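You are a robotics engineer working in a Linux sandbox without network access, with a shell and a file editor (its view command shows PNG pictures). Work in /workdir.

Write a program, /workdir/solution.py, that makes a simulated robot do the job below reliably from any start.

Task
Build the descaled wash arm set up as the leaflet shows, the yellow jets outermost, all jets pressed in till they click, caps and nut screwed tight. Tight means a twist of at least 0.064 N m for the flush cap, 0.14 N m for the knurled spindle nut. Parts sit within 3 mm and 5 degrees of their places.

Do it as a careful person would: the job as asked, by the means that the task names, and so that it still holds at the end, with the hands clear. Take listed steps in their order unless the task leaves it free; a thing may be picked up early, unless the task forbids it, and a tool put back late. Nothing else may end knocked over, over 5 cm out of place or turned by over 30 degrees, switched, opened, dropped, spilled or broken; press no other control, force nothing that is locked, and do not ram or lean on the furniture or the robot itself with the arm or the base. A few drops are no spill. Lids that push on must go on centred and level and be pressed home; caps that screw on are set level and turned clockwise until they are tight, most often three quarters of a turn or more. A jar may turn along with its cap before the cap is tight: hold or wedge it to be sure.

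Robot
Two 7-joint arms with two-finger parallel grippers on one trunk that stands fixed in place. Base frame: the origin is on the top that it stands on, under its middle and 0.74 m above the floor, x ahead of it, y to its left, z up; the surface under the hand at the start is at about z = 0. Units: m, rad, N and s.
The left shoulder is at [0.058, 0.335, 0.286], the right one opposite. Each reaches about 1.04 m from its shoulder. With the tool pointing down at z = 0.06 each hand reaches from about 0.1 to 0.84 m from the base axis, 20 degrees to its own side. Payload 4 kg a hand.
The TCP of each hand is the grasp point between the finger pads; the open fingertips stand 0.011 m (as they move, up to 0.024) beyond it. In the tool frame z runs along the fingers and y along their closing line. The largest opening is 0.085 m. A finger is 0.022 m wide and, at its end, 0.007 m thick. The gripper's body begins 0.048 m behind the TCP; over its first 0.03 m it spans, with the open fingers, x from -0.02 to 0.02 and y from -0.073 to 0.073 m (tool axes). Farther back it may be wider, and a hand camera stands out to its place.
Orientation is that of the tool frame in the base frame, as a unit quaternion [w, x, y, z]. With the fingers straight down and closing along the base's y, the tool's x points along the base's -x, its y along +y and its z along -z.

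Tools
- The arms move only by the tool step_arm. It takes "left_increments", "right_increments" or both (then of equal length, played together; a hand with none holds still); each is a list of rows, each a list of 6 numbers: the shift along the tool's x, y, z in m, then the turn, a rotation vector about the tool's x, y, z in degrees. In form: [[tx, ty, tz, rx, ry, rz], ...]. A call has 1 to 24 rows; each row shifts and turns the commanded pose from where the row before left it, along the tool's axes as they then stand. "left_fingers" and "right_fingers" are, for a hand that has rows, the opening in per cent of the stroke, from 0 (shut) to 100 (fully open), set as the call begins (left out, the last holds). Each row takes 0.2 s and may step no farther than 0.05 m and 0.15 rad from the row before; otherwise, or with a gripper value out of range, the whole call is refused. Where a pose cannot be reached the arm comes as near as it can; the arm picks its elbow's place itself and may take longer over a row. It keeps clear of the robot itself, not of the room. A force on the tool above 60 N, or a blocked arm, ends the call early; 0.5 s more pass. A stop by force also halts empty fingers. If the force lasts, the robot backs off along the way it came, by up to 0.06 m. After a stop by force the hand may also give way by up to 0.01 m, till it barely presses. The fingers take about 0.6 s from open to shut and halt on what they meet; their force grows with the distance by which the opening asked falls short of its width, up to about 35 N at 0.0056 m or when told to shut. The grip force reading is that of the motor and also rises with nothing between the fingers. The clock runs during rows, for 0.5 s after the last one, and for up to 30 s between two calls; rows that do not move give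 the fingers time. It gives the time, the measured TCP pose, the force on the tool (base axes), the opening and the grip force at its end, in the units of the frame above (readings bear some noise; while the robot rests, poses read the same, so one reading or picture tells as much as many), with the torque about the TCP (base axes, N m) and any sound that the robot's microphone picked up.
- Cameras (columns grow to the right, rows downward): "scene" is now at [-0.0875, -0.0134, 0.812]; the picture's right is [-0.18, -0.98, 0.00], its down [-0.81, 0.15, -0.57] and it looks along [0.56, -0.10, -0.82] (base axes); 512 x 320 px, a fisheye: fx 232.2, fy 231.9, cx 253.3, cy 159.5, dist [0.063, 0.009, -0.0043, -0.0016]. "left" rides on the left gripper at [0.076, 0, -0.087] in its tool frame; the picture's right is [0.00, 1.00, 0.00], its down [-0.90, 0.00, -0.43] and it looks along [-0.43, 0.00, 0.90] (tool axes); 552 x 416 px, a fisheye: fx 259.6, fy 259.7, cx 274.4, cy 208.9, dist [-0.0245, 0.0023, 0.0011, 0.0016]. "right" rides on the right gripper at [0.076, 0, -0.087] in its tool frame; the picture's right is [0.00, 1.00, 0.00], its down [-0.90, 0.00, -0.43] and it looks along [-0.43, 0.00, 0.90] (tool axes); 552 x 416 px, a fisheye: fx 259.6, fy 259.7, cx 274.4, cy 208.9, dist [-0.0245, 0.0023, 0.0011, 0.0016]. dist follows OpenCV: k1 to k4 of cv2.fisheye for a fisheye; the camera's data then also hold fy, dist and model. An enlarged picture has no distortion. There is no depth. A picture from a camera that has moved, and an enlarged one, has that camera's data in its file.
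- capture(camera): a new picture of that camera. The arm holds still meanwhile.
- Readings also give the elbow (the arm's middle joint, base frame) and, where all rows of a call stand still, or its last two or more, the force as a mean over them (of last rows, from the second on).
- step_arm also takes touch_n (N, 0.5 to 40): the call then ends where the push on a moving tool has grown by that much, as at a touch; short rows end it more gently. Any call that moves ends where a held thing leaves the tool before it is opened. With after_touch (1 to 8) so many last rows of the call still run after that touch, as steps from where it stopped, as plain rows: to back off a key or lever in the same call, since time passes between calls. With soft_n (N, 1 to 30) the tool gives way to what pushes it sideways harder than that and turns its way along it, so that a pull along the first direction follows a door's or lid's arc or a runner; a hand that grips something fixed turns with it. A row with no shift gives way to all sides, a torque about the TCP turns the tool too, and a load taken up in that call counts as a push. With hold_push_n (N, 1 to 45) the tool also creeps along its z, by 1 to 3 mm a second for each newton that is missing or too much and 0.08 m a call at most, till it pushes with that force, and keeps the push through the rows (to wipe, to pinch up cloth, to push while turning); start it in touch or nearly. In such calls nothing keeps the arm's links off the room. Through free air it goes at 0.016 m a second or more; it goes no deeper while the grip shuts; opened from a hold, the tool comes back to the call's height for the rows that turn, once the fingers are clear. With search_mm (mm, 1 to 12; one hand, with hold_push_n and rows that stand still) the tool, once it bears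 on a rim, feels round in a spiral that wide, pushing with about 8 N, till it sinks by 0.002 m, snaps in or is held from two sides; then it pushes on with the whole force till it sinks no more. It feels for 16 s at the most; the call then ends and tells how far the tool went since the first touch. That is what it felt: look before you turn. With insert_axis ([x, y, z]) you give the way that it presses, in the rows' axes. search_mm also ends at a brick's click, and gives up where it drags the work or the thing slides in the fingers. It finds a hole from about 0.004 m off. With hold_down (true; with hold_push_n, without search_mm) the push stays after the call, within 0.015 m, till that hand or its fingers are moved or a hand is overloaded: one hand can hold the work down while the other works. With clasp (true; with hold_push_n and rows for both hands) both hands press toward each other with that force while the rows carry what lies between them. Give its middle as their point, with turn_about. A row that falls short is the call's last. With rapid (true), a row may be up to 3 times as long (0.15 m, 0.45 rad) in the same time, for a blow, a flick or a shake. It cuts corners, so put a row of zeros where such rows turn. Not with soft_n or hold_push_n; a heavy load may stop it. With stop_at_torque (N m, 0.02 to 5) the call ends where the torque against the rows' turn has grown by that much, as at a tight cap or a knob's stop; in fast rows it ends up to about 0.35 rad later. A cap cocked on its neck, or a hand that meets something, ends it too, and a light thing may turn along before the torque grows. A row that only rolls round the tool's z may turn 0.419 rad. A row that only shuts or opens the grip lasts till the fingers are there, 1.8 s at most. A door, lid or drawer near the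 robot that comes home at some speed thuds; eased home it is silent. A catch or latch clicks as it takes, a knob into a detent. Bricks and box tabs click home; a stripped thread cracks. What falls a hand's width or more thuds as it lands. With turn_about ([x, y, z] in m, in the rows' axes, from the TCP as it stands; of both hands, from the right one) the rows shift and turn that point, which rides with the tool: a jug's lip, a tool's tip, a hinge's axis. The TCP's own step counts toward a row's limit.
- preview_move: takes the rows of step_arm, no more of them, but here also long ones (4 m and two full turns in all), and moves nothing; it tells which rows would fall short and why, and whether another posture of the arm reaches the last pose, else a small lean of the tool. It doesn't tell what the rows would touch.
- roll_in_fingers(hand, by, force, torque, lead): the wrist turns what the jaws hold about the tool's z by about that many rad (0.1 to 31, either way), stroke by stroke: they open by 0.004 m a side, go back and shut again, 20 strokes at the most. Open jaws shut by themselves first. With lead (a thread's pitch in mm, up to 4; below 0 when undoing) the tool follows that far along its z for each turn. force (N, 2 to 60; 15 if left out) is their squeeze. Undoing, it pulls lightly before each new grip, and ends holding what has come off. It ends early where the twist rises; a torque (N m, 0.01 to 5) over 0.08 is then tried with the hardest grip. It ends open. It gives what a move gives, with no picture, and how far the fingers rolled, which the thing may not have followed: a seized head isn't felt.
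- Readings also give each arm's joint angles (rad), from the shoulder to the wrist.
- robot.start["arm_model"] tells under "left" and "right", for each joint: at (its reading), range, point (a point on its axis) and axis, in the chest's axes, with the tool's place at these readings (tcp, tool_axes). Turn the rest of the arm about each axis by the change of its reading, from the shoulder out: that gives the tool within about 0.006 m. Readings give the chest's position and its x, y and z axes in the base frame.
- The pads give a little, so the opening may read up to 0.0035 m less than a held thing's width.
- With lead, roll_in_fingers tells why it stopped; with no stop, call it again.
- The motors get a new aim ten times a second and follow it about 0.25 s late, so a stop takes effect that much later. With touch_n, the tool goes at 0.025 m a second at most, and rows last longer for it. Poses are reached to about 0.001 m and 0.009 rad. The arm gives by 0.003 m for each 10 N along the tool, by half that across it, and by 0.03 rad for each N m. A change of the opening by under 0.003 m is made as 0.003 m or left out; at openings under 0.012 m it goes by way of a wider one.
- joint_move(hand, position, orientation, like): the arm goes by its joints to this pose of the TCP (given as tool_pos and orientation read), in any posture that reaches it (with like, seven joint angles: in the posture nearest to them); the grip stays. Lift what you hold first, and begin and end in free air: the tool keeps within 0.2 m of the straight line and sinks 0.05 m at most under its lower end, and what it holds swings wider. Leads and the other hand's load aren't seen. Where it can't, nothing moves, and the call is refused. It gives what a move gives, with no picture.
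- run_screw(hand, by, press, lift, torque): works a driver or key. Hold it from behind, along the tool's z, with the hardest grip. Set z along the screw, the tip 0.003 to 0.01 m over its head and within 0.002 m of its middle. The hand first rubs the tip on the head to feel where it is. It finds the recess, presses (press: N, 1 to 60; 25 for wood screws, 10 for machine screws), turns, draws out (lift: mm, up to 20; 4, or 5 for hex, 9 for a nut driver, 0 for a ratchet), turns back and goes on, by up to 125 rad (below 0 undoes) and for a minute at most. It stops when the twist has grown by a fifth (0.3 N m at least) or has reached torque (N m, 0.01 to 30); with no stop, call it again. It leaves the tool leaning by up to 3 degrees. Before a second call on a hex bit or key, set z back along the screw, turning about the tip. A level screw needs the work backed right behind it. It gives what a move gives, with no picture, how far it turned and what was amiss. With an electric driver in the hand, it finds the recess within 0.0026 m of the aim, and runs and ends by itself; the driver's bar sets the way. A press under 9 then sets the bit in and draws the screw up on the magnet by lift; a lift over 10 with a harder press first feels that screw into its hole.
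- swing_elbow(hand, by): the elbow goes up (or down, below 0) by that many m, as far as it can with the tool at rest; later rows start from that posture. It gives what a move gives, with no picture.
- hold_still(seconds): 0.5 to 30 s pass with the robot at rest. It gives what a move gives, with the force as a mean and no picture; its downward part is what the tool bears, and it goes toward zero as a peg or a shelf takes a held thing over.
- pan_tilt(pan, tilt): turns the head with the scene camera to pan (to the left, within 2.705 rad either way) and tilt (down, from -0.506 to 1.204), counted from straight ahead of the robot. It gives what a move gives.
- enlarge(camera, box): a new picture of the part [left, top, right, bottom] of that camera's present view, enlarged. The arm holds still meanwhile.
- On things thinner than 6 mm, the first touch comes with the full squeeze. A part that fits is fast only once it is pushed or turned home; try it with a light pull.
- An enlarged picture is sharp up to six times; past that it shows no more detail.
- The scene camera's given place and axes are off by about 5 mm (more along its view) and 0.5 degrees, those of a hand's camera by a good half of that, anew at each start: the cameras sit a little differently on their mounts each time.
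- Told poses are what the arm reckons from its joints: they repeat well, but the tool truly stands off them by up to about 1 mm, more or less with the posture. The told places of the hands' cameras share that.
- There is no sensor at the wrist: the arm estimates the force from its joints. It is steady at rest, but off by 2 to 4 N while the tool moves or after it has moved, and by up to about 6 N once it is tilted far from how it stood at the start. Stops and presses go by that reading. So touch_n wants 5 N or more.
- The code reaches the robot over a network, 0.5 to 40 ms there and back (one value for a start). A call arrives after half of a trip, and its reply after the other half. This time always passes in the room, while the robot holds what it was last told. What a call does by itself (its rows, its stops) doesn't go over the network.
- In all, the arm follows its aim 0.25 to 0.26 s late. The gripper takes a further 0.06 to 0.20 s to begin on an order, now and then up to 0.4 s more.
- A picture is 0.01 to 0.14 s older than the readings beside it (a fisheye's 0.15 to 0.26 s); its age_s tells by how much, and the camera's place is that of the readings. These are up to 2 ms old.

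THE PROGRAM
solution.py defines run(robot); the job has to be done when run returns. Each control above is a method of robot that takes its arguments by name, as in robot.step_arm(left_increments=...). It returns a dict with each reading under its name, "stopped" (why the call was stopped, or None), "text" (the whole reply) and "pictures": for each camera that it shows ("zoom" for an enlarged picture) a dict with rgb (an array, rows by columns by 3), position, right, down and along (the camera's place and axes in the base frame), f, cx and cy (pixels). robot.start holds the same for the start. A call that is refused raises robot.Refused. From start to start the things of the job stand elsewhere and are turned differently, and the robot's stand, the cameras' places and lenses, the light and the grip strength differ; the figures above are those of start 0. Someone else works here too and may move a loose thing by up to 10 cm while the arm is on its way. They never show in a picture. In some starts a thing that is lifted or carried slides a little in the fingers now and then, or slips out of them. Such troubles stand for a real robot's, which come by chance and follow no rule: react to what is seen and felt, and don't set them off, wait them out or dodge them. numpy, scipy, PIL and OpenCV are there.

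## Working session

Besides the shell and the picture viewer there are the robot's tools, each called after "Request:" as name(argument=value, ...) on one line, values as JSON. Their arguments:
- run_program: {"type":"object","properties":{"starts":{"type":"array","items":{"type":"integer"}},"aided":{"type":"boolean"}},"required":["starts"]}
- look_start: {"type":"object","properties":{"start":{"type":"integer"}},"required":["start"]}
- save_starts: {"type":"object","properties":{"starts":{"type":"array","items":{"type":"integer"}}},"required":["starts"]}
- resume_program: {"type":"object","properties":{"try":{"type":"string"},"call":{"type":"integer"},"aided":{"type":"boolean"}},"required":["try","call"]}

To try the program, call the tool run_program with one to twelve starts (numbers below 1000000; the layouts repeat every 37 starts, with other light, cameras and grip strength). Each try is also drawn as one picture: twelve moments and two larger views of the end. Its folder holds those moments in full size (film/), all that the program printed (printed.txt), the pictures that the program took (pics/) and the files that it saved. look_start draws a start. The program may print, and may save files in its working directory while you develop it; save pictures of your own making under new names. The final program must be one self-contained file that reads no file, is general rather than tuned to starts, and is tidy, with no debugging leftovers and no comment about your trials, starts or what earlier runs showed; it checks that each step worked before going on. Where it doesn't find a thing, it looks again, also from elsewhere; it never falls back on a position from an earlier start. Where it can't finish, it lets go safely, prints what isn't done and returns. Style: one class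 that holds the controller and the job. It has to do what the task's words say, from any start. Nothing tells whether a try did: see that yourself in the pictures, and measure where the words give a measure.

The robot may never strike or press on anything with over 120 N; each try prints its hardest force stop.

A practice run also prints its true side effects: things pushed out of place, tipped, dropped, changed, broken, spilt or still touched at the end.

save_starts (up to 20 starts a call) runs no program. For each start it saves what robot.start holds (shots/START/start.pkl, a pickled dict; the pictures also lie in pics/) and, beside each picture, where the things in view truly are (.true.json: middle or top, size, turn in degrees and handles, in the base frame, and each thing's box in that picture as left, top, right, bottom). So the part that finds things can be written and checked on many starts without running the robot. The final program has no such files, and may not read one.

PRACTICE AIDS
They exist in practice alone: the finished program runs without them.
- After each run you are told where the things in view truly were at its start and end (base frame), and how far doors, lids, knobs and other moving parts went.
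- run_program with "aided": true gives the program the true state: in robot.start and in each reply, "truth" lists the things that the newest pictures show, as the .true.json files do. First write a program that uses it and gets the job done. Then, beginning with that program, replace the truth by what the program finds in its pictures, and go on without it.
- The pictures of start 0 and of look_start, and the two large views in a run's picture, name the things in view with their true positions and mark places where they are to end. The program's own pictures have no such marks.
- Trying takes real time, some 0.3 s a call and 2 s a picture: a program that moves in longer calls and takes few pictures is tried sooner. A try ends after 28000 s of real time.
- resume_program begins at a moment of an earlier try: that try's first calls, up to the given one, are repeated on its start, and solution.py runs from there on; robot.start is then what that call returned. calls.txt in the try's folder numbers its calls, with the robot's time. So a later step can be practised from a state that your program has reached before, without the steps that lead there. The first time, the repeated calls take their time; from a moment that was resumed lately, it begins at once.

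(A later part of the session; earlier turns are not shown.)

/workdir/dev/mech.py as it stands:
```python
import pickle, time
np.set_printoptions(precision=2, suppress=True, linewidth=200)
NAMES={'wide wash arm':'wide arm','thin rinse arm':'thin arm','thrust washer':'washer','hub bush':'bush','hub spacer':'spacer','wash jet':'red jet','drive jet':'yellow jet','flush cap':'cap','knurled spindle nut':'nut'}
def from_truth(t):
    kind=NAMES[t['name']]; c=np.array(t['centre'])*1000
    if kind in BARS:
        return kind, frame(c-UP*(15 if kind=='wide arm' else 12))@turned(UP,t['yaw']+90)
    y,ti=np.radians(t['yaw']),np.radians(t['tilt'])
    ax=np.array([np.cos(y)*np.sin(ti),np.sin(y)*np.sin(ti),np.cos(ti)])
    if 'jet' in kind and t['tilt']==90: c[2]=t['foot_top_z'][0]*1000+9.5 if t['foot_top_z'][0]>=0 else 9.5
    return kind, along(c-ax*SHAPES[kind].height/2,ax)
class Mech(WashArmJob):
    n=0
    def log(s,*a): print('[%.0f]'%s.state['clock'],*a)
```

```bash
cd /workdir; cat src/40_pic* src/41_look* src/42_fit*
```

```text
    # ---- Pictures

    def picture(self, camera, shot, depth=np.inf):
        """A camera's picture with its lens, its told pose and a mask of where the robot does not hide the view
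        up to a depth."""
        left, _, right = np.linalg.svd(np.column_stack([shot['right'], shot['down'], shot['along']]))
        view = Record(camera=camera, rgb=np.ascontiguousarray(shot['rgb']),
                      told=frame(np.multiply(shot['position'], 1000) - self.offsets[camera], left @ right),
                      focus=np.array([shot['f'], shot.get('fy', shot['f'])]), middle=np.array([shot['cx'], shot['cy']]),
                      lens=shot['dist'] if shot.get('model') == 'fisheye' else None)
        spheres = [(*place, 22) for place in np.linspace(*MAST, 30)] + [(0, 0, 20, 52), (30, 0, 95, 45)]
        for hand in HANDS:
            for start, end, radius in self.capsules(hand)[:3 if hand == camera else None]:
                spheres += [(*place, radius) for place in np.linspace(start, end, 8)]
            spheres += [(*self.arms[hand].base[:2], height, 52) for height in (15, 60, 110)]
        if camera in HANDS:
            own = np.vstack(hand_spheres(self.opening(camera)))
            own = own[(own[:, 0] < 30) & (own[:, 2] > -100)]
            spheres += list(np.column_stack([carry(self.tool(camera), own[:, :3]), own[:, 3]]))
        view.free, view.slopes = np.ones(view.rgb.shape[:2], np.uint8), {}
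        spheres = np.array(spheres)
        self.mask(view, spheres[np.linalg.norm(spheres[:, :3] - view.told[:3, 3], axis=1) - spheres[:, 3] < depth])
        return view

    def eye(self, view):
        return view.told @ self.mounts[view.camera]

    def project(self, view, points, eye=None):
        """Pixels of points; those behind the camera fall far outside of the picture."""
        local = carry(np.linalg.inv(self.eye(view) if eye is None else eye), points)
        if view.lens is None:
            return view.middle + view.focus * local[..., :2] / np.maximum(local[..., 2:], 1.0)
        spread = np.maximum(np.linalg.norm(local[..., :2], axis=-1, keepdims=True), 1e-9)
        angle = np.minimum(np.arctan2(spread, local[..., 2:]), 1.6)
        bent = angle * np.polyval(np.append(view.lens[::-1], 1), angle ** 2)
        return view.middle + view.focus * local[..., :2] * bent / spread

    def mask(self, view, spheres):
        eye = self.eye(view)
        rays = spheres[:, :3] - eye[:3, 3]
        across = unit(np.cross(rays, eye[:3, 0] + 0.01))
        upright = unit(np.cross(rays, across))
        turn = np.linspace(0, 2 * np.pi, 12, endpoint=False)[:, None, None]
        rims = spheres[:, :3] + 1.08 * spheres[:, 3:] * (across * np.cos(turn) + upright * np.sin(turn))
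        ahead = rays @ eye[:3, 2] > np.maximum(0.2 * np.linalg.norm(rays, axis=1), spheres[:, 3])
        for rim in np.swapaxes(self.project(view, rims[:, ahead]), 0, 1):
            cv2.fillConvexPoly(view.free, np.clip(rim, -3000, 3000).round().astype(np.int32), 0)

    @staticmethod
    def sample(image, pixels):
        pixels = np.clip(pixels, -9, 9999).astype(np.float32)
        return cv2.remap(image, pixels[..., 0], pixels[..., 1], cv2.INTER_LINEAR)

    def from_above(self, view, grid):
        """The picture's colours at a grid of points, and where these are in view."""
        pixels = self.project(view, grid)
        seen = self.sample(view.free.astype(np.float32), pixels) > 0.99
        return self.sample(view.rgb.astype(np.float32), pixels), seen

    @staticmethod
    def match_outline(evidence, grid, pitch, paint, reach, yaws):
        """Best pose on the grid for a template; paint gives its weights at x and y of its own frame."""
        steps = np.arange(-(reach // pitch), reach // pitch + 1) * pitch
        rows, columns = np.meshgrid(steps, steps, indexing='ij')
        basis = frame(axes=np.column_stack([unit(grid[1, 0] - grid[0, 0]), unit(grid[0, 1] - grid[0, 0]), UP]))
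        best = (-np.inf, None)
        for yaw in yaws:
            cos, sin = math.cos(math.radians(yaw)), math.sin(math.radians(yaw))
            weights = paint(cos * rows + sin * columns, cos * columns - sin * rows).astype(np.float32)
            scores = cv2.filter2D(evidence.astype(np.float32), -1, weights, borderType=cv2.BORDER_CONSTANT)
            spot = np.unravel_index(np.argmax(scores), scores.shape)
            score = scores[spot] / weights[weights > 0].sum()
            if score > best[0]:
                best = (score, frame(grid[spot] * (1, 1, 0)) @ basis @ turned(UP, yaw))
        return best

    def find_plate(self, views):
        """The plate's rough pose: a dark strip with a bright collar in its middle."""
        pitch = 4.0
        grid = table_grid(np.eye(4), (50, 750), (-600, 800), pitch, 10)
        evidence, weight = 0.0, 0.0
        for view in views:
            colours, seen = self.from_above(view, grid)
            if seen.mean() > 0.05:
                table = np.percentile(colours[seen], 70, axis=0)
                dark = np.clip((0.62 - (colours / table).max(axis=2)) / 0.1, -1, 1)
                evidence, weight = evidence + dark * seen, weight + seen

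        def paint(x, y):
            outside = np.maximum(np.abs(x) - 35, np.abs(y) - 200)
            return np.select([np.hypot(x, y) < 22, outside < 0, outside < 20], [-1.0, 1.0, -0.6 - (np.abs(y) > 200)])
        evidence = evidence / np.maximum(weight, 1) + 0.6 * (weight > 0)
        return self.match_outline(evidence, grid, pitch, paint, 230, np.arange(-75, 76, 1.5))

    def zoom(self, camera, target, size):
        """An enlarged picture of a place, about size mm across."""
        whole = self.lenses[camera]
        eye = self.tool(camera) @ CAMERA
        height, width = whole.rgb.shape[:2]
        distance = np.linalg.norm(target - eye[:3, 3])
        span = 2 * whole.focus[0] * math.atan2(size / 2, distance)
        span = int(np.clip(span, 60, height))
        left, top = np.clip(self.project(whole, target, eye) - span / 2, 0, (width - span, height - span)).astype(int)
        reply = self.call('enlarge', camera=camera, box=[int(v) for v in (left, top, left + span, top + span)])
        return self.picture(camera, reply['pictures']['zoom'], distance + size / 2)

    @staticmethod
    def hidden(eyes, targets, solids, margin):
        """For camera places and targets, whether something comes within the margin of the line of sight."""
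        rays = eyes - targets
        points = np.reshape(targets, (-1, 1, 3)) + (3 + 2 * margin) * unit(rays)[:, None]
        points = points + 0.8 * np.linspace(0, 1, 32)[:, None] ** 2 * rays[:, None]
        return sphere_gaps(points, 0, solids, margin + 1).min(axis=1) < margin

    def look(self, target, distance, size, hands=HANDS, lean=15, earlier=(), but=(), off=20):
        """Takes a hand camera to a view of a place that leans from the vertical by about so many degrees and differs
        from the earlier views, and gives the picture. off: the place's angle from the tool's z in that view."""
        solids, options = self.solids(), []
        ray = turned(EY, -off)[:3, 2]
        axes = np.array([turned(UP, yaw) @ turned(EX, side) @ turned(EY, 180 + slant) for yaw in range(0, 360, 20)
                         for slant in (-20, -5, 10, 25, 40) for side in (-20, 0, 20)] * 2)[:, :3, :3]
        ranges = distance * np.repeat([1, 1.25], len(axes) // 2)
        eyes = target - ranges[:, None] * (axes @ ray)
        costs = ((angle_between(eyes - target, UP) - lean) / 15) ** 2 + 4 * (ranges / distance - 1)
        costs += 6 * self.hidden(eyes, target, self.solids(*but), 4.0)
        for view in earlier:
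            costs += 4 * np.maximum(1 - angle_between(eyes - target, view.told[:3, 3] - target) / 35, 0)
            costs += 1.5 * np.maximum(1 - angle_between(axes[:, :, 1], view.told[:3, 0]) / 90, 0)
        for hand in hands:
            poses = frame(eyes - axes @ CAMERA[:3, 3], axes)
            fingers, body = hand_spheres(FULL_OPENING)
            spheres = np.vstack([fingers[::4], body])
            clear = np.flatnonzero(sphere_gaps(carry(poses, spheres[:, :3]), spheres[:, 3], solids, 30.0).min(axis=1) > 20)
            index, postures, totals = self.postures_for(hand, poses[clear], costs[clear], solids, most=300)
            totals += 0.4 * self.joint_distance(postures, self.joints(hand)) + (self.parked == hand)
            options += [(total, hand, posture) for total, posture in zip(totals, postures)]
        for _, hand, posture in sorted(options, key=lambda option: option[0])[:40:13]:
            try:
                self.travel(hand, posture)
            except Trouble:
                continue
            self.set_fingers(hand, FULL_OPENING)
            return self.zoom(hand, target, size)
        return None

    def looks(self, targets, hands=HANDS, lean=25, but=()):
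        """Pictures by one camera from different sides, of targets given as place, distance and size."""
        views = []
        for target in targets:
            view = views and self.look(*target, [views[0].camera], lean, views, but)
            view = view or self.look(*target, hands, lean, views, but)
            views += [view] if view else []
        if not views:
            raise Trouble('no camera gets a view')
        return views


    # ---- Fitting figures to the edges in pictures

    @staticmethod
    def slopes(colours, blur):
        """Colour gradients along the columns and the rows."""
        smooth = cv2.GaussianBlur(colours.astype(np.float32), (0, 0), blur)
        return [cv2.Sobel(smooth, -1, *order, scale=1 / 8) for order in ((1, 0), (0, 1))]

    def seek_edges(self, view, eye, points, directions, span):
        """For points of a figure's edges: the edge's normal in the picture, how many mm off along it a real edge
        lies, how distinct that is (-1 where the point is out of view), and the size of a pixel there."""
        pixels = self.project(view, points, eye)
        normals = unit(self.project(view, points + 0.1 * directions, eye) - pixels)[:, ::-1] * (1, -1)
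        scale = np.maximum((points - eye[:3, 3]) @ eye[:3, 2], 1) / view.focus[0]
        coarse = 2 ** int(np.clip(math.log2(span / np.median(scale) / 3), 0, 2))
        if coarse not in view.slopes:
            view.slopes[coarse] = [slope * coarse ** 0.7 for slope in self.slopes(view.rgb, 1.1 * coarse)]
        reach = np.clip(span / np.median(scale) / coarse, 1.5, 30)
        steps = np.arange(-math.ceil(reach) - 1, math.ceil(reach) + 2)
        places = pixels[:, None] + normals[:, None] * steps[:, None] * coarse
        right, down = (self.sample(slope, places) for slope in view.slopes[coarse])
        cos, sin = normals.T[:, :, None, None]
        strength = np.linalg.norm(right * cos + down * sin, axis=2)
        clean = np.maximum(strength - 1.5 * np.linalg.norm(right * sin - down * cos, axis=2), 0)[:, 1:-1]
        before, here, after = strength[:, :-2], strength[:, 1:-1], strength[:, 2:]
        peaks = (here > before) & (here >= after)
        offsets = steps[1:-1] + peaks * 0.5 * (after - before) / np.maximum(2 * here - before - after, 1e-6)
        distinct = peaks * clean ** 2 / (clean ** 2 + 2.25)
        best = np.arange(len(points)), np.argmax(
            distinct * (1 + clean) ** 0.3 * np.exp(-(offsets / reach) ** 2), axis=1)
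        seen = (self.sample(view.free, places[:, [0, -1]]) > 0).all(axis=1)
        return normals, offsets[best] * coarse * scale, np.where(seen, distinct[best], -1), scale

    def fit(self, kind, pose, views, freedom, span=2.0, axes=np.eye(3), mount=0.0, solids=()):
        """Moves a figure until its edges lie on those in the pictures. Gives its pose, the share of its edges that
        are found, and the camera's mount. freedom: how far the pose may be off along and about the axes, in mm and
        degrees; span: how far off edges are sought at first; mount: how far the camera may sit off its place;
        solids: what may hide edges."""
        thing, pivot = FIGURES[kind], frame(carry(pose, 10 * UP), axes)
        play = np.concatenate([freedom, mount * np.array([0.5, 0.5, 1, 0.08, 0.08, 0.08]), [0.5, 0.5] * len(views)])
        values, start, moved = np.zeros(len(play)), np.linalg.inv(pivot) @ pose, np.eye(4)
        for span in np.geomspace(span, 0.5, 3 + round(4 * math.log(span / 0.5))):
            normal, pull, shares = np.eye(len(play)), -values / np.maximum(play, 1e-9), []
            for k, view in enumerate(views):
                own = slice(12 + 2 * k, 14 + 2 * k)
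                eye = self.eye(view) @ moved @ frame((*values[own], 0))
                points, directions = visible_edges(thing, carry(np.linalg.inv(pose), eye[:3, 3]))
                points = carry(pose, points)
                free = ~self.hidden(eye[:3, 3], points, solids, 0.0)
                if not free.any():
                    shares.append(0.0)
                    continue
                points, directions = points[free], directions[free]
                normals, offsets, distinct, scale = self.seek_edges(view, eye, points, directions @ pose[:3, :3].T, span)
                local = carry(np.linalg.inv(eye), points)
                push = np.column_stack([normals, -np.sum(normals * local[:, :2], axis=1) / local[:, 2]])
                shift, rows = push @ eye[:3, :3].T @ axes, np.zeros((len(points), len(play)))
                rows[:, :12] = np.hstack([shift, np.radians(np.cross(carry(np.linalg.inv(pivot), points), shift)),
                                          -push, -np.radians(np.cross(local, push))])
                rows[:, own] = -normals
                rows *= play
                distinct = np.maximum(distinct, 0) / max(np.sum(distinct >= 0), 40)
                weights = 200 * distinct / (1 + (offsets / (0.7 * np.maximum(span, scale))) ** 2) ** 2
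                normal, pull = normal + rows.T @ (rows * weights[:, None]), pull + rows.T @ (weights * offsets)
                shares.append(distinct @ np.exp(-(offsets / np.maximum(0.5, 0.8 * scale)) ** 2))
            values += play * np.linalg.solve(normal, pull)
            pose = pivot @ frame(values[:3]) @ turned(values[3:6], 1) @ start
            moved = frame(values[6:9]) @ turned(values[9:12], 1)
        return Record(kind=kind, pose=pose, support=np.mean(shares), mount=self.mounts[views[0].camera] @ moved)

    # ---- Recognising round parts

    @staticmethod
    def likeness(kind, colours):
        """How well colours suit a kind of thing, from 0 to 1."""
        red, green, blue = np.moveaxis(colours, -1, 0) / (colours.max(axis=-1) + 12)
        hues = {'red': (red - np.maximum(green, blue) - 0.3) / 0.15, 'blue': (blue - red - 0.3) / 0.15,
                'yellow': np.minimum(np.minimum(red, green) - blue - 0.28, red - green + 0.1) / 0.12,
                'green': (green - np.maximum(red, blue) - 0.14) / 0.12}
        if kind in HUES:
            return np.clip(hues[HUES[kind]], 0, 1)
        shade = {'cap': (125 - colours.max(axis=-1)) / 60, 'washer': (colours.min(axis=-1) - 60) / 40,
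                 'nut': (colours.max(axis=-1) - 40) / 40}[kind]
        if kind == 'nut':
            hues['blue'] = np.minimum(hues['blue'], 0.5)
        return np.clip(np.minimum(shade, 1 - np.max(list(hues.values()), axis=0)), 0, 1)

    def edge_field(self, colours, seen):
        """Direction of the edges as a complex number of twice their normal's angle, as large as they are distinct."""
        right, down = self.slopes(colours, 0.8)
        slope = down + 1j * right
        parts = np.dstack([(slope ** 2).sum(axis=2).real, (slope ** 2).sum(axis=2).imag, (abs(slope) ** 2).sum(axis=2)])
        real, imaginary, size = cv2.GaussianBlur(parts, (0, 0), 0.6).transpose(2, 0, 1)
        size += 0.25 * cv2.dilate(size, np.ones((5, 5), np.uint8))
        return (real + 1j * imaginary) / (size + 2.25) * cv2.erode(seen.astype(np.uint8), np.ones((5, 5), np.uint8))

    @staticmethod
    def template(kind, pose, eye, flat, margin):
        """How a round part looks from a place, as three layers of weights for the edge field's two parts and for the
        colour. flat: from places to cells; margin: the number of cells on each side of the middle."""
        layers = np.zeros((3, 2 * margin + 1, 2 * margin + 1), np.float32)
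        points, directions = visible_edges(FIGURES[kind], carry(np.linalg.inv(pose), eye))
        runs = directions @ pose[:3, :3].T @ flat @ (1, 1j)
        wanted = -runs ** 2 / (abs(runs) + 1e-6) / (abs(runs).sum() + 15)
        cells = tuple((carry(pose, points) @ flat).round().astype(int).T + margin)
        np.add.at(layers[0], cells, wanted.real)
        np.add.at(layers[1], cells, wanted.imag)
        rings = (carry(pose, SHAPES[kind].rings) @ flat).round().astype(np.int32)[..., ::-1] + margin
        for pair in zip(rings, rings[1:]):
            cv2.fillConvexPoly(layers[2], cv2.convexHull(np.vstack(pair)), 1)
        halo = cv2.dilate(layers[2], np.ones((9, 9), np.uint8)) - layers[2]
        layers[2] = 0.6 * layers[2] / layers[2].sum() - 0.6 * (kind in HUES) * halo / halo.sum()
        return np.dstack(layers)

    def guesses(self, kind, views, centre, reach=13.0, pitch=0.8):
        """The poses near a place in which a round part best explains the pictures."""
        shape, half, margin = SHAPES[kind], round((reach + 8) / pitch), round(26 / pitch)
        poses = TILTS[TILTS[:, 2, 2] > (-0.01 if shape.symmetric else -2)] @ frame(-shape.height / 2 * UP)
        sight = unit(self.eye(views[0])[:3, 3] - centre)
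        steps = np.arange(-reach, reach + 0.1, pitch)
        shifts = np.array(list(itertools.product(steps, steps, np.arange(-12, 19, 1.5 * pitch))))
        shifts = shifts[:, :2] @ along(centre, sight)[:3, :2].T + shifts[:, 2:] * sight
        feet = np.array([self.foot_level(kind, pose) for pose in poses])[:, None] + centre[2] + shifts[:, 2]
        scores = 0.03 * np.minimum(feet + 1, 0)
        for view in views:
            eye = self.eye(view)[:3, 3]
            plane, extent = along(centre, eye - centre), ((-half - margin - 0.25) * pitch, (half + margin + 0.3) * pitch)
            colours, seen = self.from_above(view, table_grid(plane, extent, extent, pitch / 2, 0))
            colours, seen = cv2.resize(colours, None, fx=0.5, fy=0.5, interpolation=cv2.INTER_AREA), seen[::2, ::2]
            field, flat = self.edge_field(colours, seen), plane[:3, :2] / pitch
            layers = np.dstack([field.real, field.imag, np.where(seen, self.likeness(kind, colours), 0.5)])
            maps = [cv2.matchTemplate(layers.astype(np.float32), self.template(kind, pose, eye - centre, flat, margin),
                                      cv2.TM_CCORR) for pose in poses]
            rows, columns = np.clip((shifts @ flat).round().astype(int) + half, 0, 2 * half).T
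            scores += np.array(maps)[:, rows, columns] / len(views)
        best, found = scores.max(axis=1), []
        for _ in range(6):
            k = np.argmax(best)
            found.append(frame(centre + shifts[np.argmax(scores[k])]) @ poses[k])
            best[angle_between(poses[:, :3, 2], poses[k, :3, 2]) < 22] = -np.inf
        return found
```

```bash
cd /workdir; cat src/43_find* src/44_track*; cat dev/run.py dev/off.py dev/ed.py dev/build.py; wc dev/mech.py
```

```text
    # ---- Finding things in wide views

    def find_leaflet(self, views):
        """The leaflet as a solid, from its boldest print."""
        dark = np.vstack([np.linspace(*stroke, 8) for stroke in LEAFLET_PRINT])
        light = np.array([(up, y) for up in (22, 74) for y in np.linspace(-50, -192, 8)] + [(50, -204), (50, -32)] * 2
                         + [(up + 15 * side, y) for up, y in dark[32:] for side in (-1, 1)]
                         + [(up - 19, y + 4) for up, y in dark[16:24]])
        points = np.column_stack([np.vstack([dark, light]), np.zeros(len(dark) + len(light))])
        weights = np.append(np.full(len(dark), 1 / len(dark)), np.full(len(light), -1 / len(light)))
        shades = []
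        for view in views:
            grey = cv2.GaussianBlur(view.rgb.mean(axis=2, dtype=np.float32), (0, 0), 2)
            paper = cv2.dilate(grey, np.ones((51, 51), np.uint8))
            shades.append(np.clip(2 * (0.75 - grey / (paper + 1)) / 0.3, -0.5, 1) * view.free)
        best = self.plate @ frame((280, -30, 0))
        for steps in ((np.arange(-90, 91, 10), np.arange(-200, 201, 10), np.arange(-18, 19, 3)),
                      (np.arange(-8, 9, 2), np.arange(-12, 13, 3), np.arange(-3, 3.1, 0.75))):
            x, y, yaw = np.array(list(itertools.product(*steps))).T
            poses = best @ frame(np.column_stack([x, y, 0 * x])) @ turned(UP, yaw)
            places = carry(poses @ turned(EY, LEAFLET_LEAN - 90), points)
            best = poses[np.argmax(sum(self.sample(shade, self.project(view, places)) @ weights
                                       for view, shade in zip(views, shades)))]
        reach = (-LEAFLET_REACH - 4, LEAFLET_REACH + 4)
        return [block(best @ turned(EY, LEAFLET_LEAN), (-4, 40), reach, (0, LEAFLET_HEIGHT + 5)),
                block(best, (40, 195), reach, (0, 70))]

    def mosaic(self, views, grid, evidence):
        """Evidence drawn from the colours on a level grid, mainly from the view that is most nearly overhead."""
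        total, weight = 0.0, 1e-9
        for view in views:
            colours, seen = self.from_above(view, grid)
            share = seen * np.exp(-(angle_between(view.told[:3, 3] - grid, UP) / 20) ** 2)
            total, weight = total + share * evidence(colours), weight + share
        return total / weight

    def find_boards(self, views):
        """The blue boards and the arm rest, as solids."""
        solids = []
        for board in BOARDS:
            grid = table_grid(self.plate, (-160, 340), board.zone, 2.0, 8)
            blue = self.mosaic(views, grid, lambda colours: self.likeness('board', colours))

            def paint(x, y, size=board.size):
                outside = np.maximum(np.abs(x) - size[0], np.abs(y) - size[1])
                return np.select([outside < -12, outside < 0, outside < 10], [0.2, 1.0, -1.0])
            score, pose = self.match_outline(blue, grid, 2.0, paint, 140, np.arange(-30, 30.1, 1))
            if score > 0.3:
                solids += [block(pose, x, y, (0, top)) for x, y, top in board.blocks]
                solids += [post(pose, x, y, radius, (0, top)) for x, y, radius, top in board.posts]
        return solids

    def find_bar(self, kind, views):
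        """A wash arm, by its row of dark ports or brass nozzles; None if the pictures don't show it."""
        bar, pitch = BARS[kind], 2.0
        disc, small = (cv2.getStructuringElement(cv2.MORPH_ELLIPSE, (size, size)) for size in (11, 5))

        def studs(colours):
            if kind == 'thin arm':
                brass = self.likeness('bush', colours).astype(np.float32)
                return cv2.dilate(cv2.morphologyEx(brass, cv2.MORPH_TOPHAT, disc[::2, ::2].repeat(2, 0)), small)
            around = cv2.morphologyEx(colours, cv2.MORPH_CLOSE, disc)
            holes = np.clip((0.65 - colours.max(axis=2) / (around.min(axis=2) + 1)) / 0.2, 0, 1)
            return cv2.dilate((holes * self.likeness('washer', around)).astype(np.float32), small)

        def paint(x, y):
            off = np.hypot(x[..., None], np.abs(y)[..., None] - bar.studs).min(axis=2)
            return np.select([off < 5, (off > 15) & (off < 19)], [1.0, -0.2])
        grid = table_grid(self.plate, (-260, 380), (-400, 400), pitch, bar.stud_top + 9)
        score, pose = self.match_outline(self.mosaic(views, grid, studs), grid, pitch, paint, 200,
                                         np.arange(-90, 90, 1.0))
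        return Record(kind=kind, pose=raised(pose, 9), placed=False, doubted=False) if score > 0.5 else None

    def spots(self, view):
        """Places in a picture where round parts may lie, as (kinds, place)."""
        pitch, found = 1.5, []
        eye = self.eye(view)
        middle = carry(np.linalg.inv(self.plate), eye[:3, 3] - eye[:3, 2] * eye[2, 3] / min(eye[2, 2], -0.3))
        grid = table_grid(self.plate, *(middle[:2, None] + (-340, 340)), pitch, 13)
        colours, seen = self.from_above(view, grid)
        seen &= (angle_between(eye[:3, 3] - grid, UP) < 50) & (carry(np.linalg.inv(self.plate), grid)[..., 0] > TABLE_EDGE)
        field, rings = self.edge_field(colours, seen), []
        for turn in np.exp(2j * np.pi * np.arange(20) / 20):
            rim = (field / turn ** 2).real
            rings.append(np.max([np.roll(rim, (-round(step.real), -round(step.imag)), (0, 1))
                                 for step in turn * np.arange(12.5, 18, pitch) / pitch], axis=0))
        rings = np.sort(np.clip(rings, 0, 0.5), axis=0)[2:14].mean(axis=0) / 0.5
        disc = cv2.getStructuringElement(cv2.MORPH_ELLIPSE, (11, 11)).astype(np.float32)
        for kinds in LOOKALIKES:
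            if kinds[0] in HUES:
                scores = cv2.GaussianBlur(seen * self.likeness(kinds[0], colours), (0, 0), 6 / pitch)
            else:
                tinted = np.max([self.likeness(kind, colours) for kind in HUES], axis=0)
                scores = rings * (cv2.filter2D(tinted, -1, disc / disc.sum()) < 0.6)
            for _ in range(12):
                cell = np.unravel_index(np.argmax(scores), scores.shape)
                if scores[cell] < 0.4:
                    break
                found.append(Record(kinds=kinds, place=grid[cell], score=scores[cell],
                                    slant=10 + angle_between(eye[:3, 3] - grid[cell], UP)))
                scores[np.linalg.norm(grid - grid[cell], axis=2) < 18] = 0
        return found

    def shows(self, view, place, solids):
        """Whether a picture has a free view of a place."""
        around = place + np.array([(x, y, 0) for x in (-12, 0, 12) for y in (-12, 0, 12)])
        return (self.sample(view.free, self.project(view, around)[None]).all()
                and not self.hidden(view.told[None, :3, 3], place, solids, 0.0)[0])

    def recognise(self, kinds, views, place, solids, *expected):
        """The round part that best explains the pictures near a place."""
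        def judged(kind, pose, span):
            part = self.fit(kind, pose, views, (2, 2, 2, 10, 10, 10), span, solids=solids)
            core = carry(part.pose, SHAPES[kind].core)
            shares = [self.likeness(kind, colours[seen & ~self.hidden(view.told[:3, 3], core, solids, 0.0)])
                      for view in views for colours, seen in [self.from_above(view, core[None])]]
            part.support *= min(np.concatenate(shares + [[0]]).mean() / 0.6, 1.0)
            part.support *= np.clip(1.3 + sphere_gaps(core, 0, solids).min() / 5, 0, 1)
            return part
        fits = [judged(kind, pose, 2.0) for kind in kinds for pose in self.guesses(kind, views, place) + list(expected)]
        for k in range(12):
            best = max(fits, key=lambda fit: fit.support)
            axis = best.pose[:3, 2]
            resting = unit(axis * (1, 1, 0) if abs(axis[2]) < 0.7 else axis * UP)
            axis = resting if k % 2 == 0 else unit(axis + self.random.normal(0, 0.12, 3))
            pivot = FIGURES[best.kind].height * self.random.uniform(0.4, 1) * UP
            origin = carry(best.pose, pivot) + self.random.normal(0, 0.5, 3)
            fits.append(judged(best.kind, along(origin, axis) @ frame(-pivot), 1.2))
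        return max(fits, key=lambda fit: fit.support)

    def find_spots(self, views):
        """The places where the pictures agree that a round part may lie, the likeliest first."""
        tall = [solid for solid in self.solids() if solid.high[2] > 20]
        spots = [spot for view in views for spot in self.spots(view) if self.shows(view, spot.place, tall)]
        found = []
        while spots:
            first = max(spots, key=lambda spot: spot.score)
            same = [spot.kinds == first.kinds and np.linalg.norm(spot.place - first.place) < 19 for spot in spots]
            peers, spots = list(itertools.compress(spots, same)), list(itertools.compress(spots, np.logical_not(same)))
            place = np.average([spot.place for spot in peers], 0, [spot.score / spot.slant ** 2 for spot in peers])
            witnesses = sum(self.shows(view, place, tall) for view in views)
            score = sum(spot.score for spot in peers) / (max(witnesses, len(peers)) + 0.3)
            found.append(Record(kinds=first.kinds, place=place, score=score))
        return sorted(found, key=lambda spot: -spot.score)

    @staticmethod
    def middle(part):
        return carry(part.pose, FIGURES[part.kind].height / 2 * UP)

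    # ---- Keeping track of things

    def calibrate(self):
        """Finds the plate, how the hands' cameras sit on their mounts, and how far the two arms disagree."""
        score, plate = self.find_plate(self.lenses.values())
        for pan, tilt in ((0, 1.1), (0.6, 1.0), (-0.6, 1.0), (0, 0.7)):
            if score < 0.55:
                self.call('pan_tilt', pan=pan, tilt=tilt)
                view = self.picture('scene', self.call('capture', camera='scene')['pictures']['scene'])
                score, plate = max((score, plate), self.find_plate([view]), key=lambda found: found[0])
        self.set_plate(plate)
        self.fixtures = [block(plate @ frame((250, -80, 0)) @ turned(EY, LEAFLET_LEAN), (0, 200), (-260, 260), (0, 330))]
        targets = [(carry(plate, (0, y, z)), distance, size) for y, z, distance, size in (
            (0, 40, 330, 450), (150, 20, 200, 200), (0, 40, 330, 450), (0, 70, 220, 230), (-150, 20, 200, 200))]
        plates = {}
        for hand in HANDS:
            views = self.looks(targets, [hand])
            best = Record(pose=plate, support=0)
            for yaw, span in ((0, 12), (-1, 8), (1, 8), (0, 4), (0.3, 3), (-0.3, 3)):
                found = self.fit('plate', best.pose @ turned(UP, yaw), views, (6, 6, 0.5, 0, 0, 2), span, mount=3)
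                best = max(best, found, key=lambda fit: fit.support)
            if best.support < 0.45:
                raise Trouble('the plate is not found')
            plates[hand], self.mounts[hand] = best.pose, best.mount
        plate = frame(sum(plates.values())[:3, 3] * (0.5, 0.5, 0),
                      Rotation.from_matrix([pose[:3, :3] for pose in plates.values()]).mean().as_matrix())
        self.offsets.update({hand: pose[:3, 3] - plate[:3, 3] for hand, pose in plates.items()})
        self.set_plate(plate)

    def sweep(self, places, lean=8):
        views = [self.look(carry(self.plate, (x, y, 10)), 380, 480, lean=lean, off=10) for x, y in places]
        return [view for view in views if view]

    def survey(self):
        views = self.sweep(SWEEP)
        self.fixtures = self.find_leaflet(views) + self.find_boards(views)
        self.gather(views)

    def missing(self):
        """The kinds of the parts that are not accounted for."""
        kinds = [kind for kind, _, _ in STEPS]
        for part in self.parts:
            kinds.remove(part.kind)
        return kinds

    def gather(self, views):
        """Takes a close look wherever wide views suggest a part that is not accounted for."""
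        for kind in BARS:
            bar = kind in self.missing() and self.find_bar(kind, views)
            if bar and self.measure(bar):
                self.parts.append(bar)
        misses = 0
        for spot in sorted(self.find_spots(views), key=lambda spot: spot.kinds[0] not in HUES):
            known = [solid for part in self.parts for solid in self.part_solids(part.kind, part.pose)]
            column = spot.place * (1, 1, 0) + np.outer((4, 13, 22), UP)
            if (set(spot.kinds) & set(self.missing()) and sphere_gaps(column, 0, known).min() > 3
                    and spot.score > 0.12 + 0.04 * misses):
                part = self.recognise(spot.kinds, self.looks([(spot.place, 240, 110)] * 2), spot.place, self.solids())
                if part.support > 0.58 and part.kind in self.missing():
                    self.parts.append(Record(kind=part.kind, pose=part.pose, placed=False, doubted=False))
                else:
                    misses += 1

    def search(self, kind, near=None):
        """Looks for a part of a kind that is not accounted for: near a place first, then everywhere."""
        rounds = [(SWEEP, 8), (np.add(SWEEP, (-70, 60)), 25), (np.add(SWEEP, (30, -60)), 35)]
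        if near is not None:
            rounds.insert(0, (carry(np.linalg.inv(self.plate), near)[:2] + [(-50, 0), (30, 50), (30, -50)], 12))
        for places, lean in rounds:
            if kind in self.missing():
                self.gather(self.sweep(places, lean))

    def close_looks(self, part, lean):
        if part.kind in BARS:
            return self.looks([(carry(part.pose, (0, y, 15)), distance, size) for y, distance, size in (
                (0, 330, 450), (-100, 240, 260), (100, 240, 260))], lean=lean, but=[part])
        return self.looks([(carry(part.pose, 0.7 * SHAPES[part.kind].height * UP), 240, 110)] * 2, lean=lean, but=[part])

    def measure(self, part, lean=25, fitted=False):
        """Takes a part's pose anew from close by; tells whether the part is there. fitted: it was set on its place,
        where it can be off in little but its height."""
        views, solids, found = self.close_looks(part, lean), self.solids(part), Record(pose=part.pose, support=0)
        if part.kind in BARS:
            for height, span in ((0, 8), (-6, 6), (6, 6), (0, 2), (1, 1.5), (-1, 1.5)):
                fit = self.fit(part.kind, raised(found.pose, height), views, (5, 5, 6, 2, 4, 1.5), span,
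                               part.pose[:3, :3], solids=solids)
                found = max(found, fit, key=lambda fit: fit.support)
        elif fitted:
            found = max((self.fit(part.kind, raised(part.pose, height), views, (1.5, 1.5, 1.5, 2, 2, 0), solids=solids)
                         for height in (0, -2, 2, 4, 7, 11, 15)), key=lambda fit: fit.support)
        else:
            found = self.recognise([part.kind], views, self.middle(part), solids, part.pose)
        if found.support < (0.38 if part.kind in BARS or fitted else 0.5):
            return False
        part.pose = found.pose
        return True

    def locate(self, part, fitted=False):
        """Measures a part that may have moved; if it is gone, looks for it and gives up the step at hand."""
        if not any(self.measure(part, lean, fitted) for lean in ((40, 25, 50) if fitted else (25, 40))):
            self.lose(part, part.pose[:3, 3])
            raise Trouble(f'the {part.kind} is not where it was')

    def lose(self, part, near):
        self.parts = [other for other in self.parts if other is not part]
        self.search(part.kind, near)
import traceback, functools
def loc(s,pose):
    q=np.linalg.inv(s.plate)@pose
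    return '(%.1f %.1f %.1f|%.2f %.2f %.2f%s)'%(*q[:3,3],*q[:3,2],' y%.2f'%((np.degrees(np.arctan2(q[1,0],q[0,0]))+90)%180-90))
class Dev(Mech):
    calls=0; last={}; tag=''; depth=0; t0=time.process_time(); best=None
    def log(s,*a): print('[%d %.0f]'%(s.calls,s.state['clock']),*a,flush=True)
    def call(s,name,**a):
        try: r=Mech.call(s,name,**a)
        except s.robot.Refused as e:
            s.calls+=1; s.log('REFUSED',name,str(e)[:100]); raise
        s.calls+=1
        if r.get('pictures'): s.last=r
        if name=='joint_move' and r['stopped']: s.log('JOINT STOP',r['stopped'])
        for l in r['text'].split('\n'):
            if l.startswith('heard') or 'slid' in l or 'left the' in l or 'search' in l or 'felt' in l: s.log('TEXT',l[:200])
        if name=='roll_in_fingers' or 'search_mm' in a or 'stop_at_torque' in a:
            h=a.get('hand') or ('left' if 'left_increments' in a else 'right'); s.log('  ',name,r.get('fingers rolled'),(r['stopped'] or '')[:70],loc(s,s.tool(h)),'F',s.force(h),'M',r[h+'_moment'],'q',s.joints(h))
        return r
    def true_of(s,kind,pose):
        c=[from_truth(t) for t in s.last.get('truth',[]) if NAMES.get(t['name'])==kind]
        if not c: return ''
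        k=min(range(len(c)),key=lambda k:np.linalg.norm(c[k][1][:3,3]-pose[:3,3]))
        return 'TRUE '+loc(s,c[k][1])+str([t for t in s.last['truth'] if NAMES.get(t['name'])==kind][k]['foot_top_z'])
    def zoom(s,*a):
        v=Mech.zoom(s,*a); s.n+=1; v.n=s.n
        if SAVE:
            d=dict(v.__dict__); d.update(mounts=dict(s.mounts),offsets=dict(s.offsets),plate=s.plate,tool=s.tool(v.camera),parts=[Record(**p.__dict__) for p in s.parts],fixtures=s.fixtures,held=s.held,truth=s.last.get('truth'),tag=s.tag)
            pickle.dump(d,open(f'v{s.n:03d}_{s.tag}.pkl','wb'))
        return v
    def fit(s,kind,pose,views,*a,**k):
        f=Mech.fit(s,kind,pose,views,*a,**k); f.n=[getattr(v,'n',0) for v in views]; s.fits.append(f); return f
    def bestfit(s): 
        f=max(s.fits,key=lambda f:f.support); return f'sup {f.support:.2f} v{f.n}'
    def calibrate(s):
        s.tag='calib'; s.fits=[]; Mech.calibrate(s); s.log('plate',s.plate[:3,3],s.offsets,[round(float(f.support),2) for f in s.fits],[s.mounts[h][:3,3] for h in HANDS])
    def sweep(s,*a):
        s.tag='sweep'; v=Mech.sweep(s,*a); s.log('sweep',len(v)); s.tag='close'; return v
    def recognise(s,kinds,views,place,*a):
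        f=Mech.recognise(s,kinds,views,place,*a)
        if len(a)==1: s.log('spot',f.kind,'%.2f'%f.support,f.n,loc(s,f.pose),s.true_of(f.kind,f.pose))
        return f
    def measure(s,part,*a,**k):
        s.tag='measure'; s.fits=[]; ok=Mech.measure(s,part,*a,**k); s.log('measure',part.kind,ok,s.bestfit(),loc(s,part.pose),s.true_of(part.kind,part.pose)); s.tag='close'; return ok
    def take(s,part,way):
        s.tag='take'; s.fits=[]; s.log('take',part.kind,way.hand,way.grip.style,'open',way.opening,'cost %.1f'%way.cost,loc(s,part.pose)); p0=part.pose
        try: Mech.take(s,part,way)
        finally: s.fits and s.log('   hover fit %.2f'%s.fits[0].support,s.fits[0].n,(s.fits[0].pose-p0)[:3,3],'gap %.1f'%s.opening(way.hand))
    def gauge_grip(s,view):
        s.fits=[]; g=s.held.grip; Mech.gauge_grip(s,view); d=g.copy(); d=np.linalg.inv(s.held.grip)@g
        k=s.held.part.kind; m=FIGURES[k].height/2*UP
        s.log('   grip',s.bestfit(),len(s.fits),'moved',carry(np.linalg.inv(s.held.grip),m)-carry(np.linalg.inv(g),m),Rotation.from_matrix(d[:3,:3]).as_rotvec(degrees=True),loc(s,s.held_pose()),s.true_of(k,s.held_pose()))
    def aim(s,way,rim,base=None):
        s.tag='aim'; Mech.aim(s,way,rim,base)
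        if base: s.log('   base %.2f'%s.fits[-1].support,loc(s,s.fits[-1].pose),'spin',loc(s,way.spin))
    def lower(s,way,height,stride):
        left=Mech.lower(s,way,height,stride); s.log('   lower to %.1f left %.1f'%(height,left),loc(s,s.held_pose()),'F',s.force(way.hand),'stop' if s.state['stopped'] else ''); return left
    def press(s,part,goal):
        s.pressing=[]; r=Mech.press(s,part,goal); s.log('pressed',r,' '.join(s.pressing)); s.pressing=None; return r
    pressing=None
    def step(s,hand,rows,*a,**k):
        r=Mech.step(s,hand,rows,*a,**k)
        if s.pressing is not None and len(rows)==1: s.pressing.append('%.1f:%.0f'%(s.tool(hand)[2,3]-fingertip(s.opening(hand)),s.force(hand)[2]))
        return r
    def move_aside(s,part):
        s.log('ASIDE',part.kind,loc(s,part.pose)); r=Mech.move_aside(s,part); s.log('aside done',r); return r
    skip=0
    def install(s,kind,goal):
        if s.skip: s.skip-=1; return
        s.log('=== STEP',kind,loc(s,goal),'cpu %.0f'%(time.process_time()-s.t0))
        pickle.dump({k:v for k,v in s.__dict__.items() if k in('mounts','offsets','plate','fixtures','parts','parked','n','calls','done')},open(f'state_{s.calls:04d}.pkl','wb'))
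        return Mech.install(s,kind,goal)
SAVE=True
def run(robot):
    if RESUME:
        st=pickle.load(open(f'/workdir/shots/{RESUME[0].split("start")[-1]}/start.pkl','rb'))
        s=Dev(Record(start=st)); s.robot=robot; s.state=robot.start
        s.__dict__.update(pickle.load(open(f'/workdir/runs/{RESUME[0]}/state_{RESUME[1]:04d}.pkl','rb'))); s.set_plate(s.plate)
        s.calibrate=s.survey=lambda:None
        del_steps=sum(p.placed for p in s.parts); s.skip=del_steps
    else: s=Dev(robot)
    s.fits=[]
    try: s.build(); s.log('DONE')
    except Exception: traceback.print_exc(file=sys.stdout); s.log('FAILED')
import sys
RESUME=None
import sys,pickle,time,glob,json; sys.path.insert(0,'/workdir/dev')
import numpy as np, build, cv2
np.set_printoptions(precision=2,suppress=True,linewidth=200)
S=build.load(['mech.py']); globals().update({k:v for k,v in S.__dict__.items() if not k.startswith('__')})
def job(s):
    return Mech(Record(start=pickle.load(open(f'/workdir/shots/{s}/start.pkl','rb'))))
def sheet(ims,cols,f='/tmp/v.png',size=None):
    ims=[np.ascontiguousarray(np.clip(i,0,255).astype(np.uint8)) for i in ims]
    ims=[np.dstack([i]*3) if i.ndim==2 else i for i in ims]
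    if size: ims=[cv2.resize(i,(size,int(size*i.shape[0]/i.shape[1])),interpolation=cv2.INTER_AREA if size<i.shape[1] else cv2.INTER_CUBIC) for i in ims]
    h=max(i.shape[0] for i in ims); w=max(i.shape[1] for i in ims); rows=(len(ims)+cols-1)//cols
    M=np.zeros((rows*h,cols*w,3),np.uint8)
    for k,i in enumerate(ims): M[k//cols*h:k//cols*h+i.shape[0],k%cols*w:k%cols*w+i.shape[1]]=i
    cv2.imwrite(f,M[...,::-1])
def label(im,t,p=(4,14)):
    im=np.ascontiguousarray(np.clip(im,0,255).astype(np.uint8)); cv2.putText(im,str(t),p,0,0.45,(0,0,0),3); cv2.putText(im,str(t),p,0,0.45,(255,255,0),1); return im
def yaw_of(T): return np.degrees(np.arctan2(T[1,0],T[0,0]))
def views(run,tag='*'):
    return [Record(**{**pickle.load(open(f,'rb')),'slopes':{}}) for f in sorted(glob.glob(f'/workdir/runs/{run}/v*_{tag}.pkl'))]
def overlay(s,v,kind,pose,z=1,crop=None,col=(255,0,255),im=None):
    if im is None: im=cv2.resize(v.rgb,None,fx=z,fy=z,interpolation=cv2.INTER_CUBIC)
    p,_=visible_edges(FIGURES[kind],carry(np.linalg.inv(pose),s.eye(v)[:3,3]))
    px=(s.project(v,carry(pose,p))+.5)*z-.5
    for x,y in px.round().astype(int):
        if 0<=x<im.shape[1] and 0<=y<im.shape[0]: im[max(y-1,0):y+1,max(x-1,0):x+1]=col
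    return im
RUNS={int(r.split('start')[-1]):r.split('/')[-1] for r in sorted(glob.glob('/workdir/runs/02[12]_*'))}

def circle_regress(s,items,circles):
    """items: (view,pose); circles: (x,y,r,z) -> fitted dr,dz,dx,dy and found share"""
    for name,group in circles.items():
        A,b,w=[],[],[];tot=0;fd=0
        for x,y,r,z in group:
            out=turned(UP,np.linspace(0,360,40,endpoint=False))[:,:3,0]; pts=np.array([x,y,z])+r*out
            for v,pose,kind in items:
                eye=s.eye(v) if not hasattr(v,'eye') else v.eye
                ok=visible(FIGURES[kind],pts+0.05*(out+UP*(1 if z>0 else -1)),carry(np.linalg.inv(pose),eye[:3,3]))
                if not ok.any(): continue
                P=carry(pose,pts[ok]); n,o,d,sc=s.seek_edges(v,eye,P,np.cross(UP,out[ok])@pose[:3,:3].T,1.5)
                loc=carry(np.linalg.inv(eye),P); push=np.column_stack([n,-np.sum(n*loc[:,:2],1)/loc[:,2]])@eye[:3,:3].T@pose[:3,:3]
                A.append(np.column_stack([(push*out[ok]).sum(1),push[:,2],push[:,0]*np.sign(x),push[:,1]*np.sign(y)])); b.append(o); w.append(np.maximum(d,0)); tot+=(d>=0).sum()
        if not A: continue
        A,b,w=map(np.concatenate,(A,b,w)); x=np.zeros(4)
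        for sg in (1,.7,.5,.35,.3,.3,.3,.3):
            ww=w/(1+((b-A@x)/sg)**2)**2; x=np.linalg.solve(A.T@(A*ww[:,None])+0.1*np.eye(4),A.T@(ww*b))
        print('  ',name,'r %.2f z %.2f dx %.2f dy %.2f'%(group[0][2]+x[0],group[0][3]+x[1],x[2],x[3]),'found %.2f'%((w*(np.abs(b-A@x)<0.4)).sum()/max(tot,1)),tot)
def cjob(st):
    s=job(st); cal=pickle.load(open('/workdir/dev/cal.pkl','rb'))
    for h in HANDS: s.mounts[h]=cal[st,h][1]
    P=cal[st,'right'][0].copy(); P[2,3]=0; s.set_plate(P)
    return s
def centre_of(kind,pose): return carry(pose,(0,0,SHAPES[kind].height/2))
def loadv(run,n):
    f=glob.glob(f'/workdir/runs/{run}*/v{n:03d}_*.pkl')[0]; d=pickle.load(open(f,'rb')); v=Record(**{**d,'slopes':{}})
    st=int(f.split('start')[1].split('/')[0]); s=job(st); s.mounts=v.mounts; s.offsets=v.offsets; s.set_plate(v.plate); s.parts=v.parts; s.fixtures=v.fixtures; s.held=v.held
    if v.held: 
        k=v.held.part.kind; m=min((p for p in s.parts if p.kind==k),key=lambda p:np.linalg.norm(p.pose-v.held.part.pose)); s.held.part=m
    return s,v
def loc(s,pose):
    q=np.linalg.inv(s.plate)@pose
    return '(%.1f %.1f %.1f|%.2f %.2f %.2f%s)'%(*q[:3,3],*q[:3,2],' y%.2f'%((np.degrees(np.arctan2(q[1,0],q[0,0]))+90)%180-90))
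import os; os.chdir('/workdir')
def sub(p,a,b):
    t=open(p).read(); assert t.count(a)==1,(p,a,t.count(a)); open(p,'w').write(t.replace(a,b))
def between(p,a,b,new):
    t=open(p).read(); i=t.index(a); j=t.index(b,i) if b else len(t); open(p,'w').write(t[:i]+new+t[j:])
import sys,glob
def build(extra=(),final=False):
    txt=''.join(open(f).read() for f in sorted(glob.glob('/workdir/src/[0-9]*.py')))
    for e in extra: txt+='\n\n'+open('/workdir/dev/'+e).read()
    return txt
def load(extra=()):
    import types
    txt=build(extra); open('/tmp/built.py','w').write(txt)
    m=types.ModuleType('sol'); exec(compile(txt,'/tmp/built.py','exec'),m.__dict__); return m
if __name__=='__main__':
    open('/workdir/solution.py','w').write(build(sys.argv[1:]))
 14  61 860 dev/mech.py
```

View /workdir/start0/pics/000_scene.png

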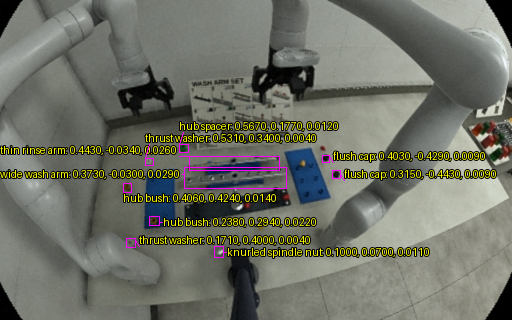

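```bash
cd /workdir; cat dev/mech.py; ls runs; ls runs/027_start0 | head -30; tail -40 runs/027_start0/printed.txt | cut -c1-200
```

```text
import pickle, time
np.set_printoptions(precision=2, suppress=True, linewidth=200)
NAMES={'wide wash arm':'wide arm','thin rinse arm':'thin arm','thrust washer':'washer','hub bush':'bush','hub spacer':'spacer','wash jet':'red jet','drive jet':'yellow jet','flush cap':'cap','knurled spindle nut':'nut'}
def from_truth(t):
    kind=NAMES[t['name']]; c=np.array(t['centre'])*1000
    if kind in BARS:
        return kind, frame(c-UP*(15 if kind=='wide arm' else 12))@turned(UP,t['yaw']+90)
    y,ti=np.radians(t['yaw']),np.radians(t['tilt'])
    ax=np.array([np.cos(y)*np.sin(ti),np.sin(y)*np.sin(ti),np.cos(ti)])
    if 'jet' in kind and t['tilt']==90: c[2]=t['foot_top_z'][0]*1000+9.5 if t['foot_top_z'][0]>=0 else 9.5
    return kind, along(c-ax*SHAPES[kind].height/2,ax)
class Mech(WashArmJob):
    n=0
    def log(s,*a): print('[%.0f]'%s.state['clock'],*a)
002_start1
003_start0
004_start0
005_start0
006_start0
007_start0
009_start0
010_start0
011_start0
012_start0
013_start0
014_start0
015_start0
016_start0
017_start0
018_start0
019_start0
020_start0
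021_start2
021_start4
022_start1
022_start14
022_start20
022_start21
022_start22
022_start24
022_start3
022_start5
022_start7
022_start9
023_start0
024_start0
025_start0
026_start0
027_start0
calls.txt
film
film.png
pics
printed.txt
solution.py
state_0394.pkl
state_0471.pkl
state_0527.pkl
state_0585.pkl
state_0645.pkl
state_0702.pkl
state_0760.pkl
state_0845.pkl
state_0966.pkl
state_1083.pkl
state_1209.pkl
state_1326.pkl
state_1444.pkl
state_1565.pkl
state_1685.pkl
v078_take.pkl
v079_aim.pkl
v080_measure.pkl
v081_measure.pkl
v082_take.pkl
v083_aim.pkl
v084_measure.pkl
v085_measure.pkl
v086_take.pkl
[1703 2541]    lower to 5.0 left 0.0 (100.5 -480.5 5.0|-0.00 0.00 1.00 y89.95) F [-2.3  0.4  1.9] 
[1704 2542]    lower to -1.0 left 0.5 (100.6 -479.7 -0.5|-0.00 0.00 1.00 y89.95) F [-2.1  0.5  6.4] 
[1713 2557] measure cap True sup 0.79 v[224, 225] (100.4 -480.0 -0.2|-0.00 0.00 1.00 y89.95) TRUE (99.5 -478.4 0.0|0.00 0.00 1.00 y-0.05)[0.0, 0.018]
[1713 2557] aside done True
[1713 2557] ASIDE cap (100.4 -480.0 -0.2|-0.00 0.00 1.00 y89.95)
[1713 2557] take cap right (0, 1) open 44.2 cost 0.4 (100.4 -480.0 -0.2|-0.00 0.00 1.00 y89.95)
[1725 2575]    hover fit 0.85 [226] [ 0.03  0.01 -0.05] gap 28.1
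[1730 2578]    grip sup 0.75 v[227] 1 moved [-0.04 -0.19  0.32] [-0.03 -0.29 -0.  ] (100.8 -479.7 24.1|0.00 0.00 1.00 y-29.94) TRUE (100.5 -478.4 25.0|0.00 0.00 1.00 y-0.05)[0.025, 0.043]
[1734 2582]    lower to 5.0 left 0.3 (100.1 -479.6 5.3|0.00 0.00 1.00 y-29.91) F [-1.8  0.8  3.4] 
[1735 2584]    lower to -1.0 left 0.7 (100.2 -479.3 -0.3|0.00 0.00 1.00 y-30.05) F [0.5 0.5 5.7] 
[1744 2599] measure cap True sup 0.80 v[228, 229] (100.1 -479.5 0.0|-0.00 0.00 1.00 y-65.37) TRUE (99.5 -478.4 0.0|0.00 0.00 1.00 y-0.05)[0.0, 0.018]
[1744 2599] aside done True
[1744 2599] ASIDE cap (100.1 -479.5 0.0|-0.00 0.00 1.00 y-65.37)
[1744 2599] take cap right (0, 1) open 44.2 cost 0.4 (100.1 -479.5 0.0|-0.00 0.00 1.00 y-65.37)
[1756 2617]    hover fit 0.77 [230] [-0.04 -0.04 -0.07] gap 27.7
[1761 2620]    grip sup 0.82 v[231] 1 moved [-0.54 -0.2   0.36] [-0.1  -0.09  0.  ] (100.2 -479.9 24.5|0.00 -0.00 1.00 y74.95) TRUE (99.5 -479.4 25.0|0.00 0.00 1.00 y-0.05)[0.025, 0.043]
[1765 2623]    lower to 5.0 left 0.3 (100.0 -479.8 5.3|0.01 -0.00 1.00 y74.95) F [-1.1 -0.4  4. ] 
[1766 2625]    lower to -1.0 left 0.7 (100.2 -480.0 -0.3|0.00 -0.00 1.00 y74.95) F [-2.3 -0.4  3.7] 
[1775 2639] measure cap True sup 0.81 v[232, 233] (100.2 -480.3 -0.1|-0.00 0.00 1.00 y-0.05) TRUE (99.5 -479.4 0.0|0.00 0.00 1.00 y-0.05)[0.0, 0.018]
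[1775 2639] aside done True
[1775 2639] ASIDE cap (100.2 -480.3 -0.1|-0.00 0.00 1.00 y-0.05)
[1775 2639] take cap right (0, 1) open 44.2 cost 0.4 (100.2 -480.3 -0.1|-0.00 0.00 1.00 y-0.05)
[1787 2657]    hover fit 0.85 [234] [-0.17 -0.02 -0.05] gap 28.1
[1790 2658]    grip sup 0.76 v[235] 1 moved [-0.46 -0.21  0.1 ] [-0.   -0.46  0.  ] (99.6 -479.5 24.8|0.01 -0.00 1.00 y-30.05) TRUE (99.5 -478.4 25.0|0.00 0.00 1.00 y-0.05)[0.025, 0.043]
[1794 2662]    lower to 5.0 left 0.2 (100.1 -480.4 5.2|0.00 0.00 1.00 y-30.05) F [-1.1 -0.9  4. ] 
[1795 2664]    lower to -1.0 left 0.8 (100.1 -480.2 -0.2|0.00 0.00 1.00 y-30.05) F [-1.1  1.4  7.9] 
[1804 2678] measure cap True sup 0.82 v[236, 237] (100.5 -480.6 -0.6|0.00 0.00 1.00 y-2.36) TRUE (99.5 -479.4 0.0|0.00 0.00 1.00 y-0.05)[0.0, 0.018]
[1804 2678] aside done True
cap: no cap is found that a hand can take
Traceback (most recent call last):
  File "solution.py", line 1851, in run
    try: s.build(); s.log('DONE')
         ~~~~~~~^^
  File "solution.py", line 1750, in build
    self.do_step(number)
    ~~~~~~~~~~~~^^^^^^^^
  File "solution.py", line 1744, in do_step
    raise Trouble(f'the {kind} could not be fitted')
<run_path>.Trouble: the cap could not be fitted
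[1804 2678] FAILED
```

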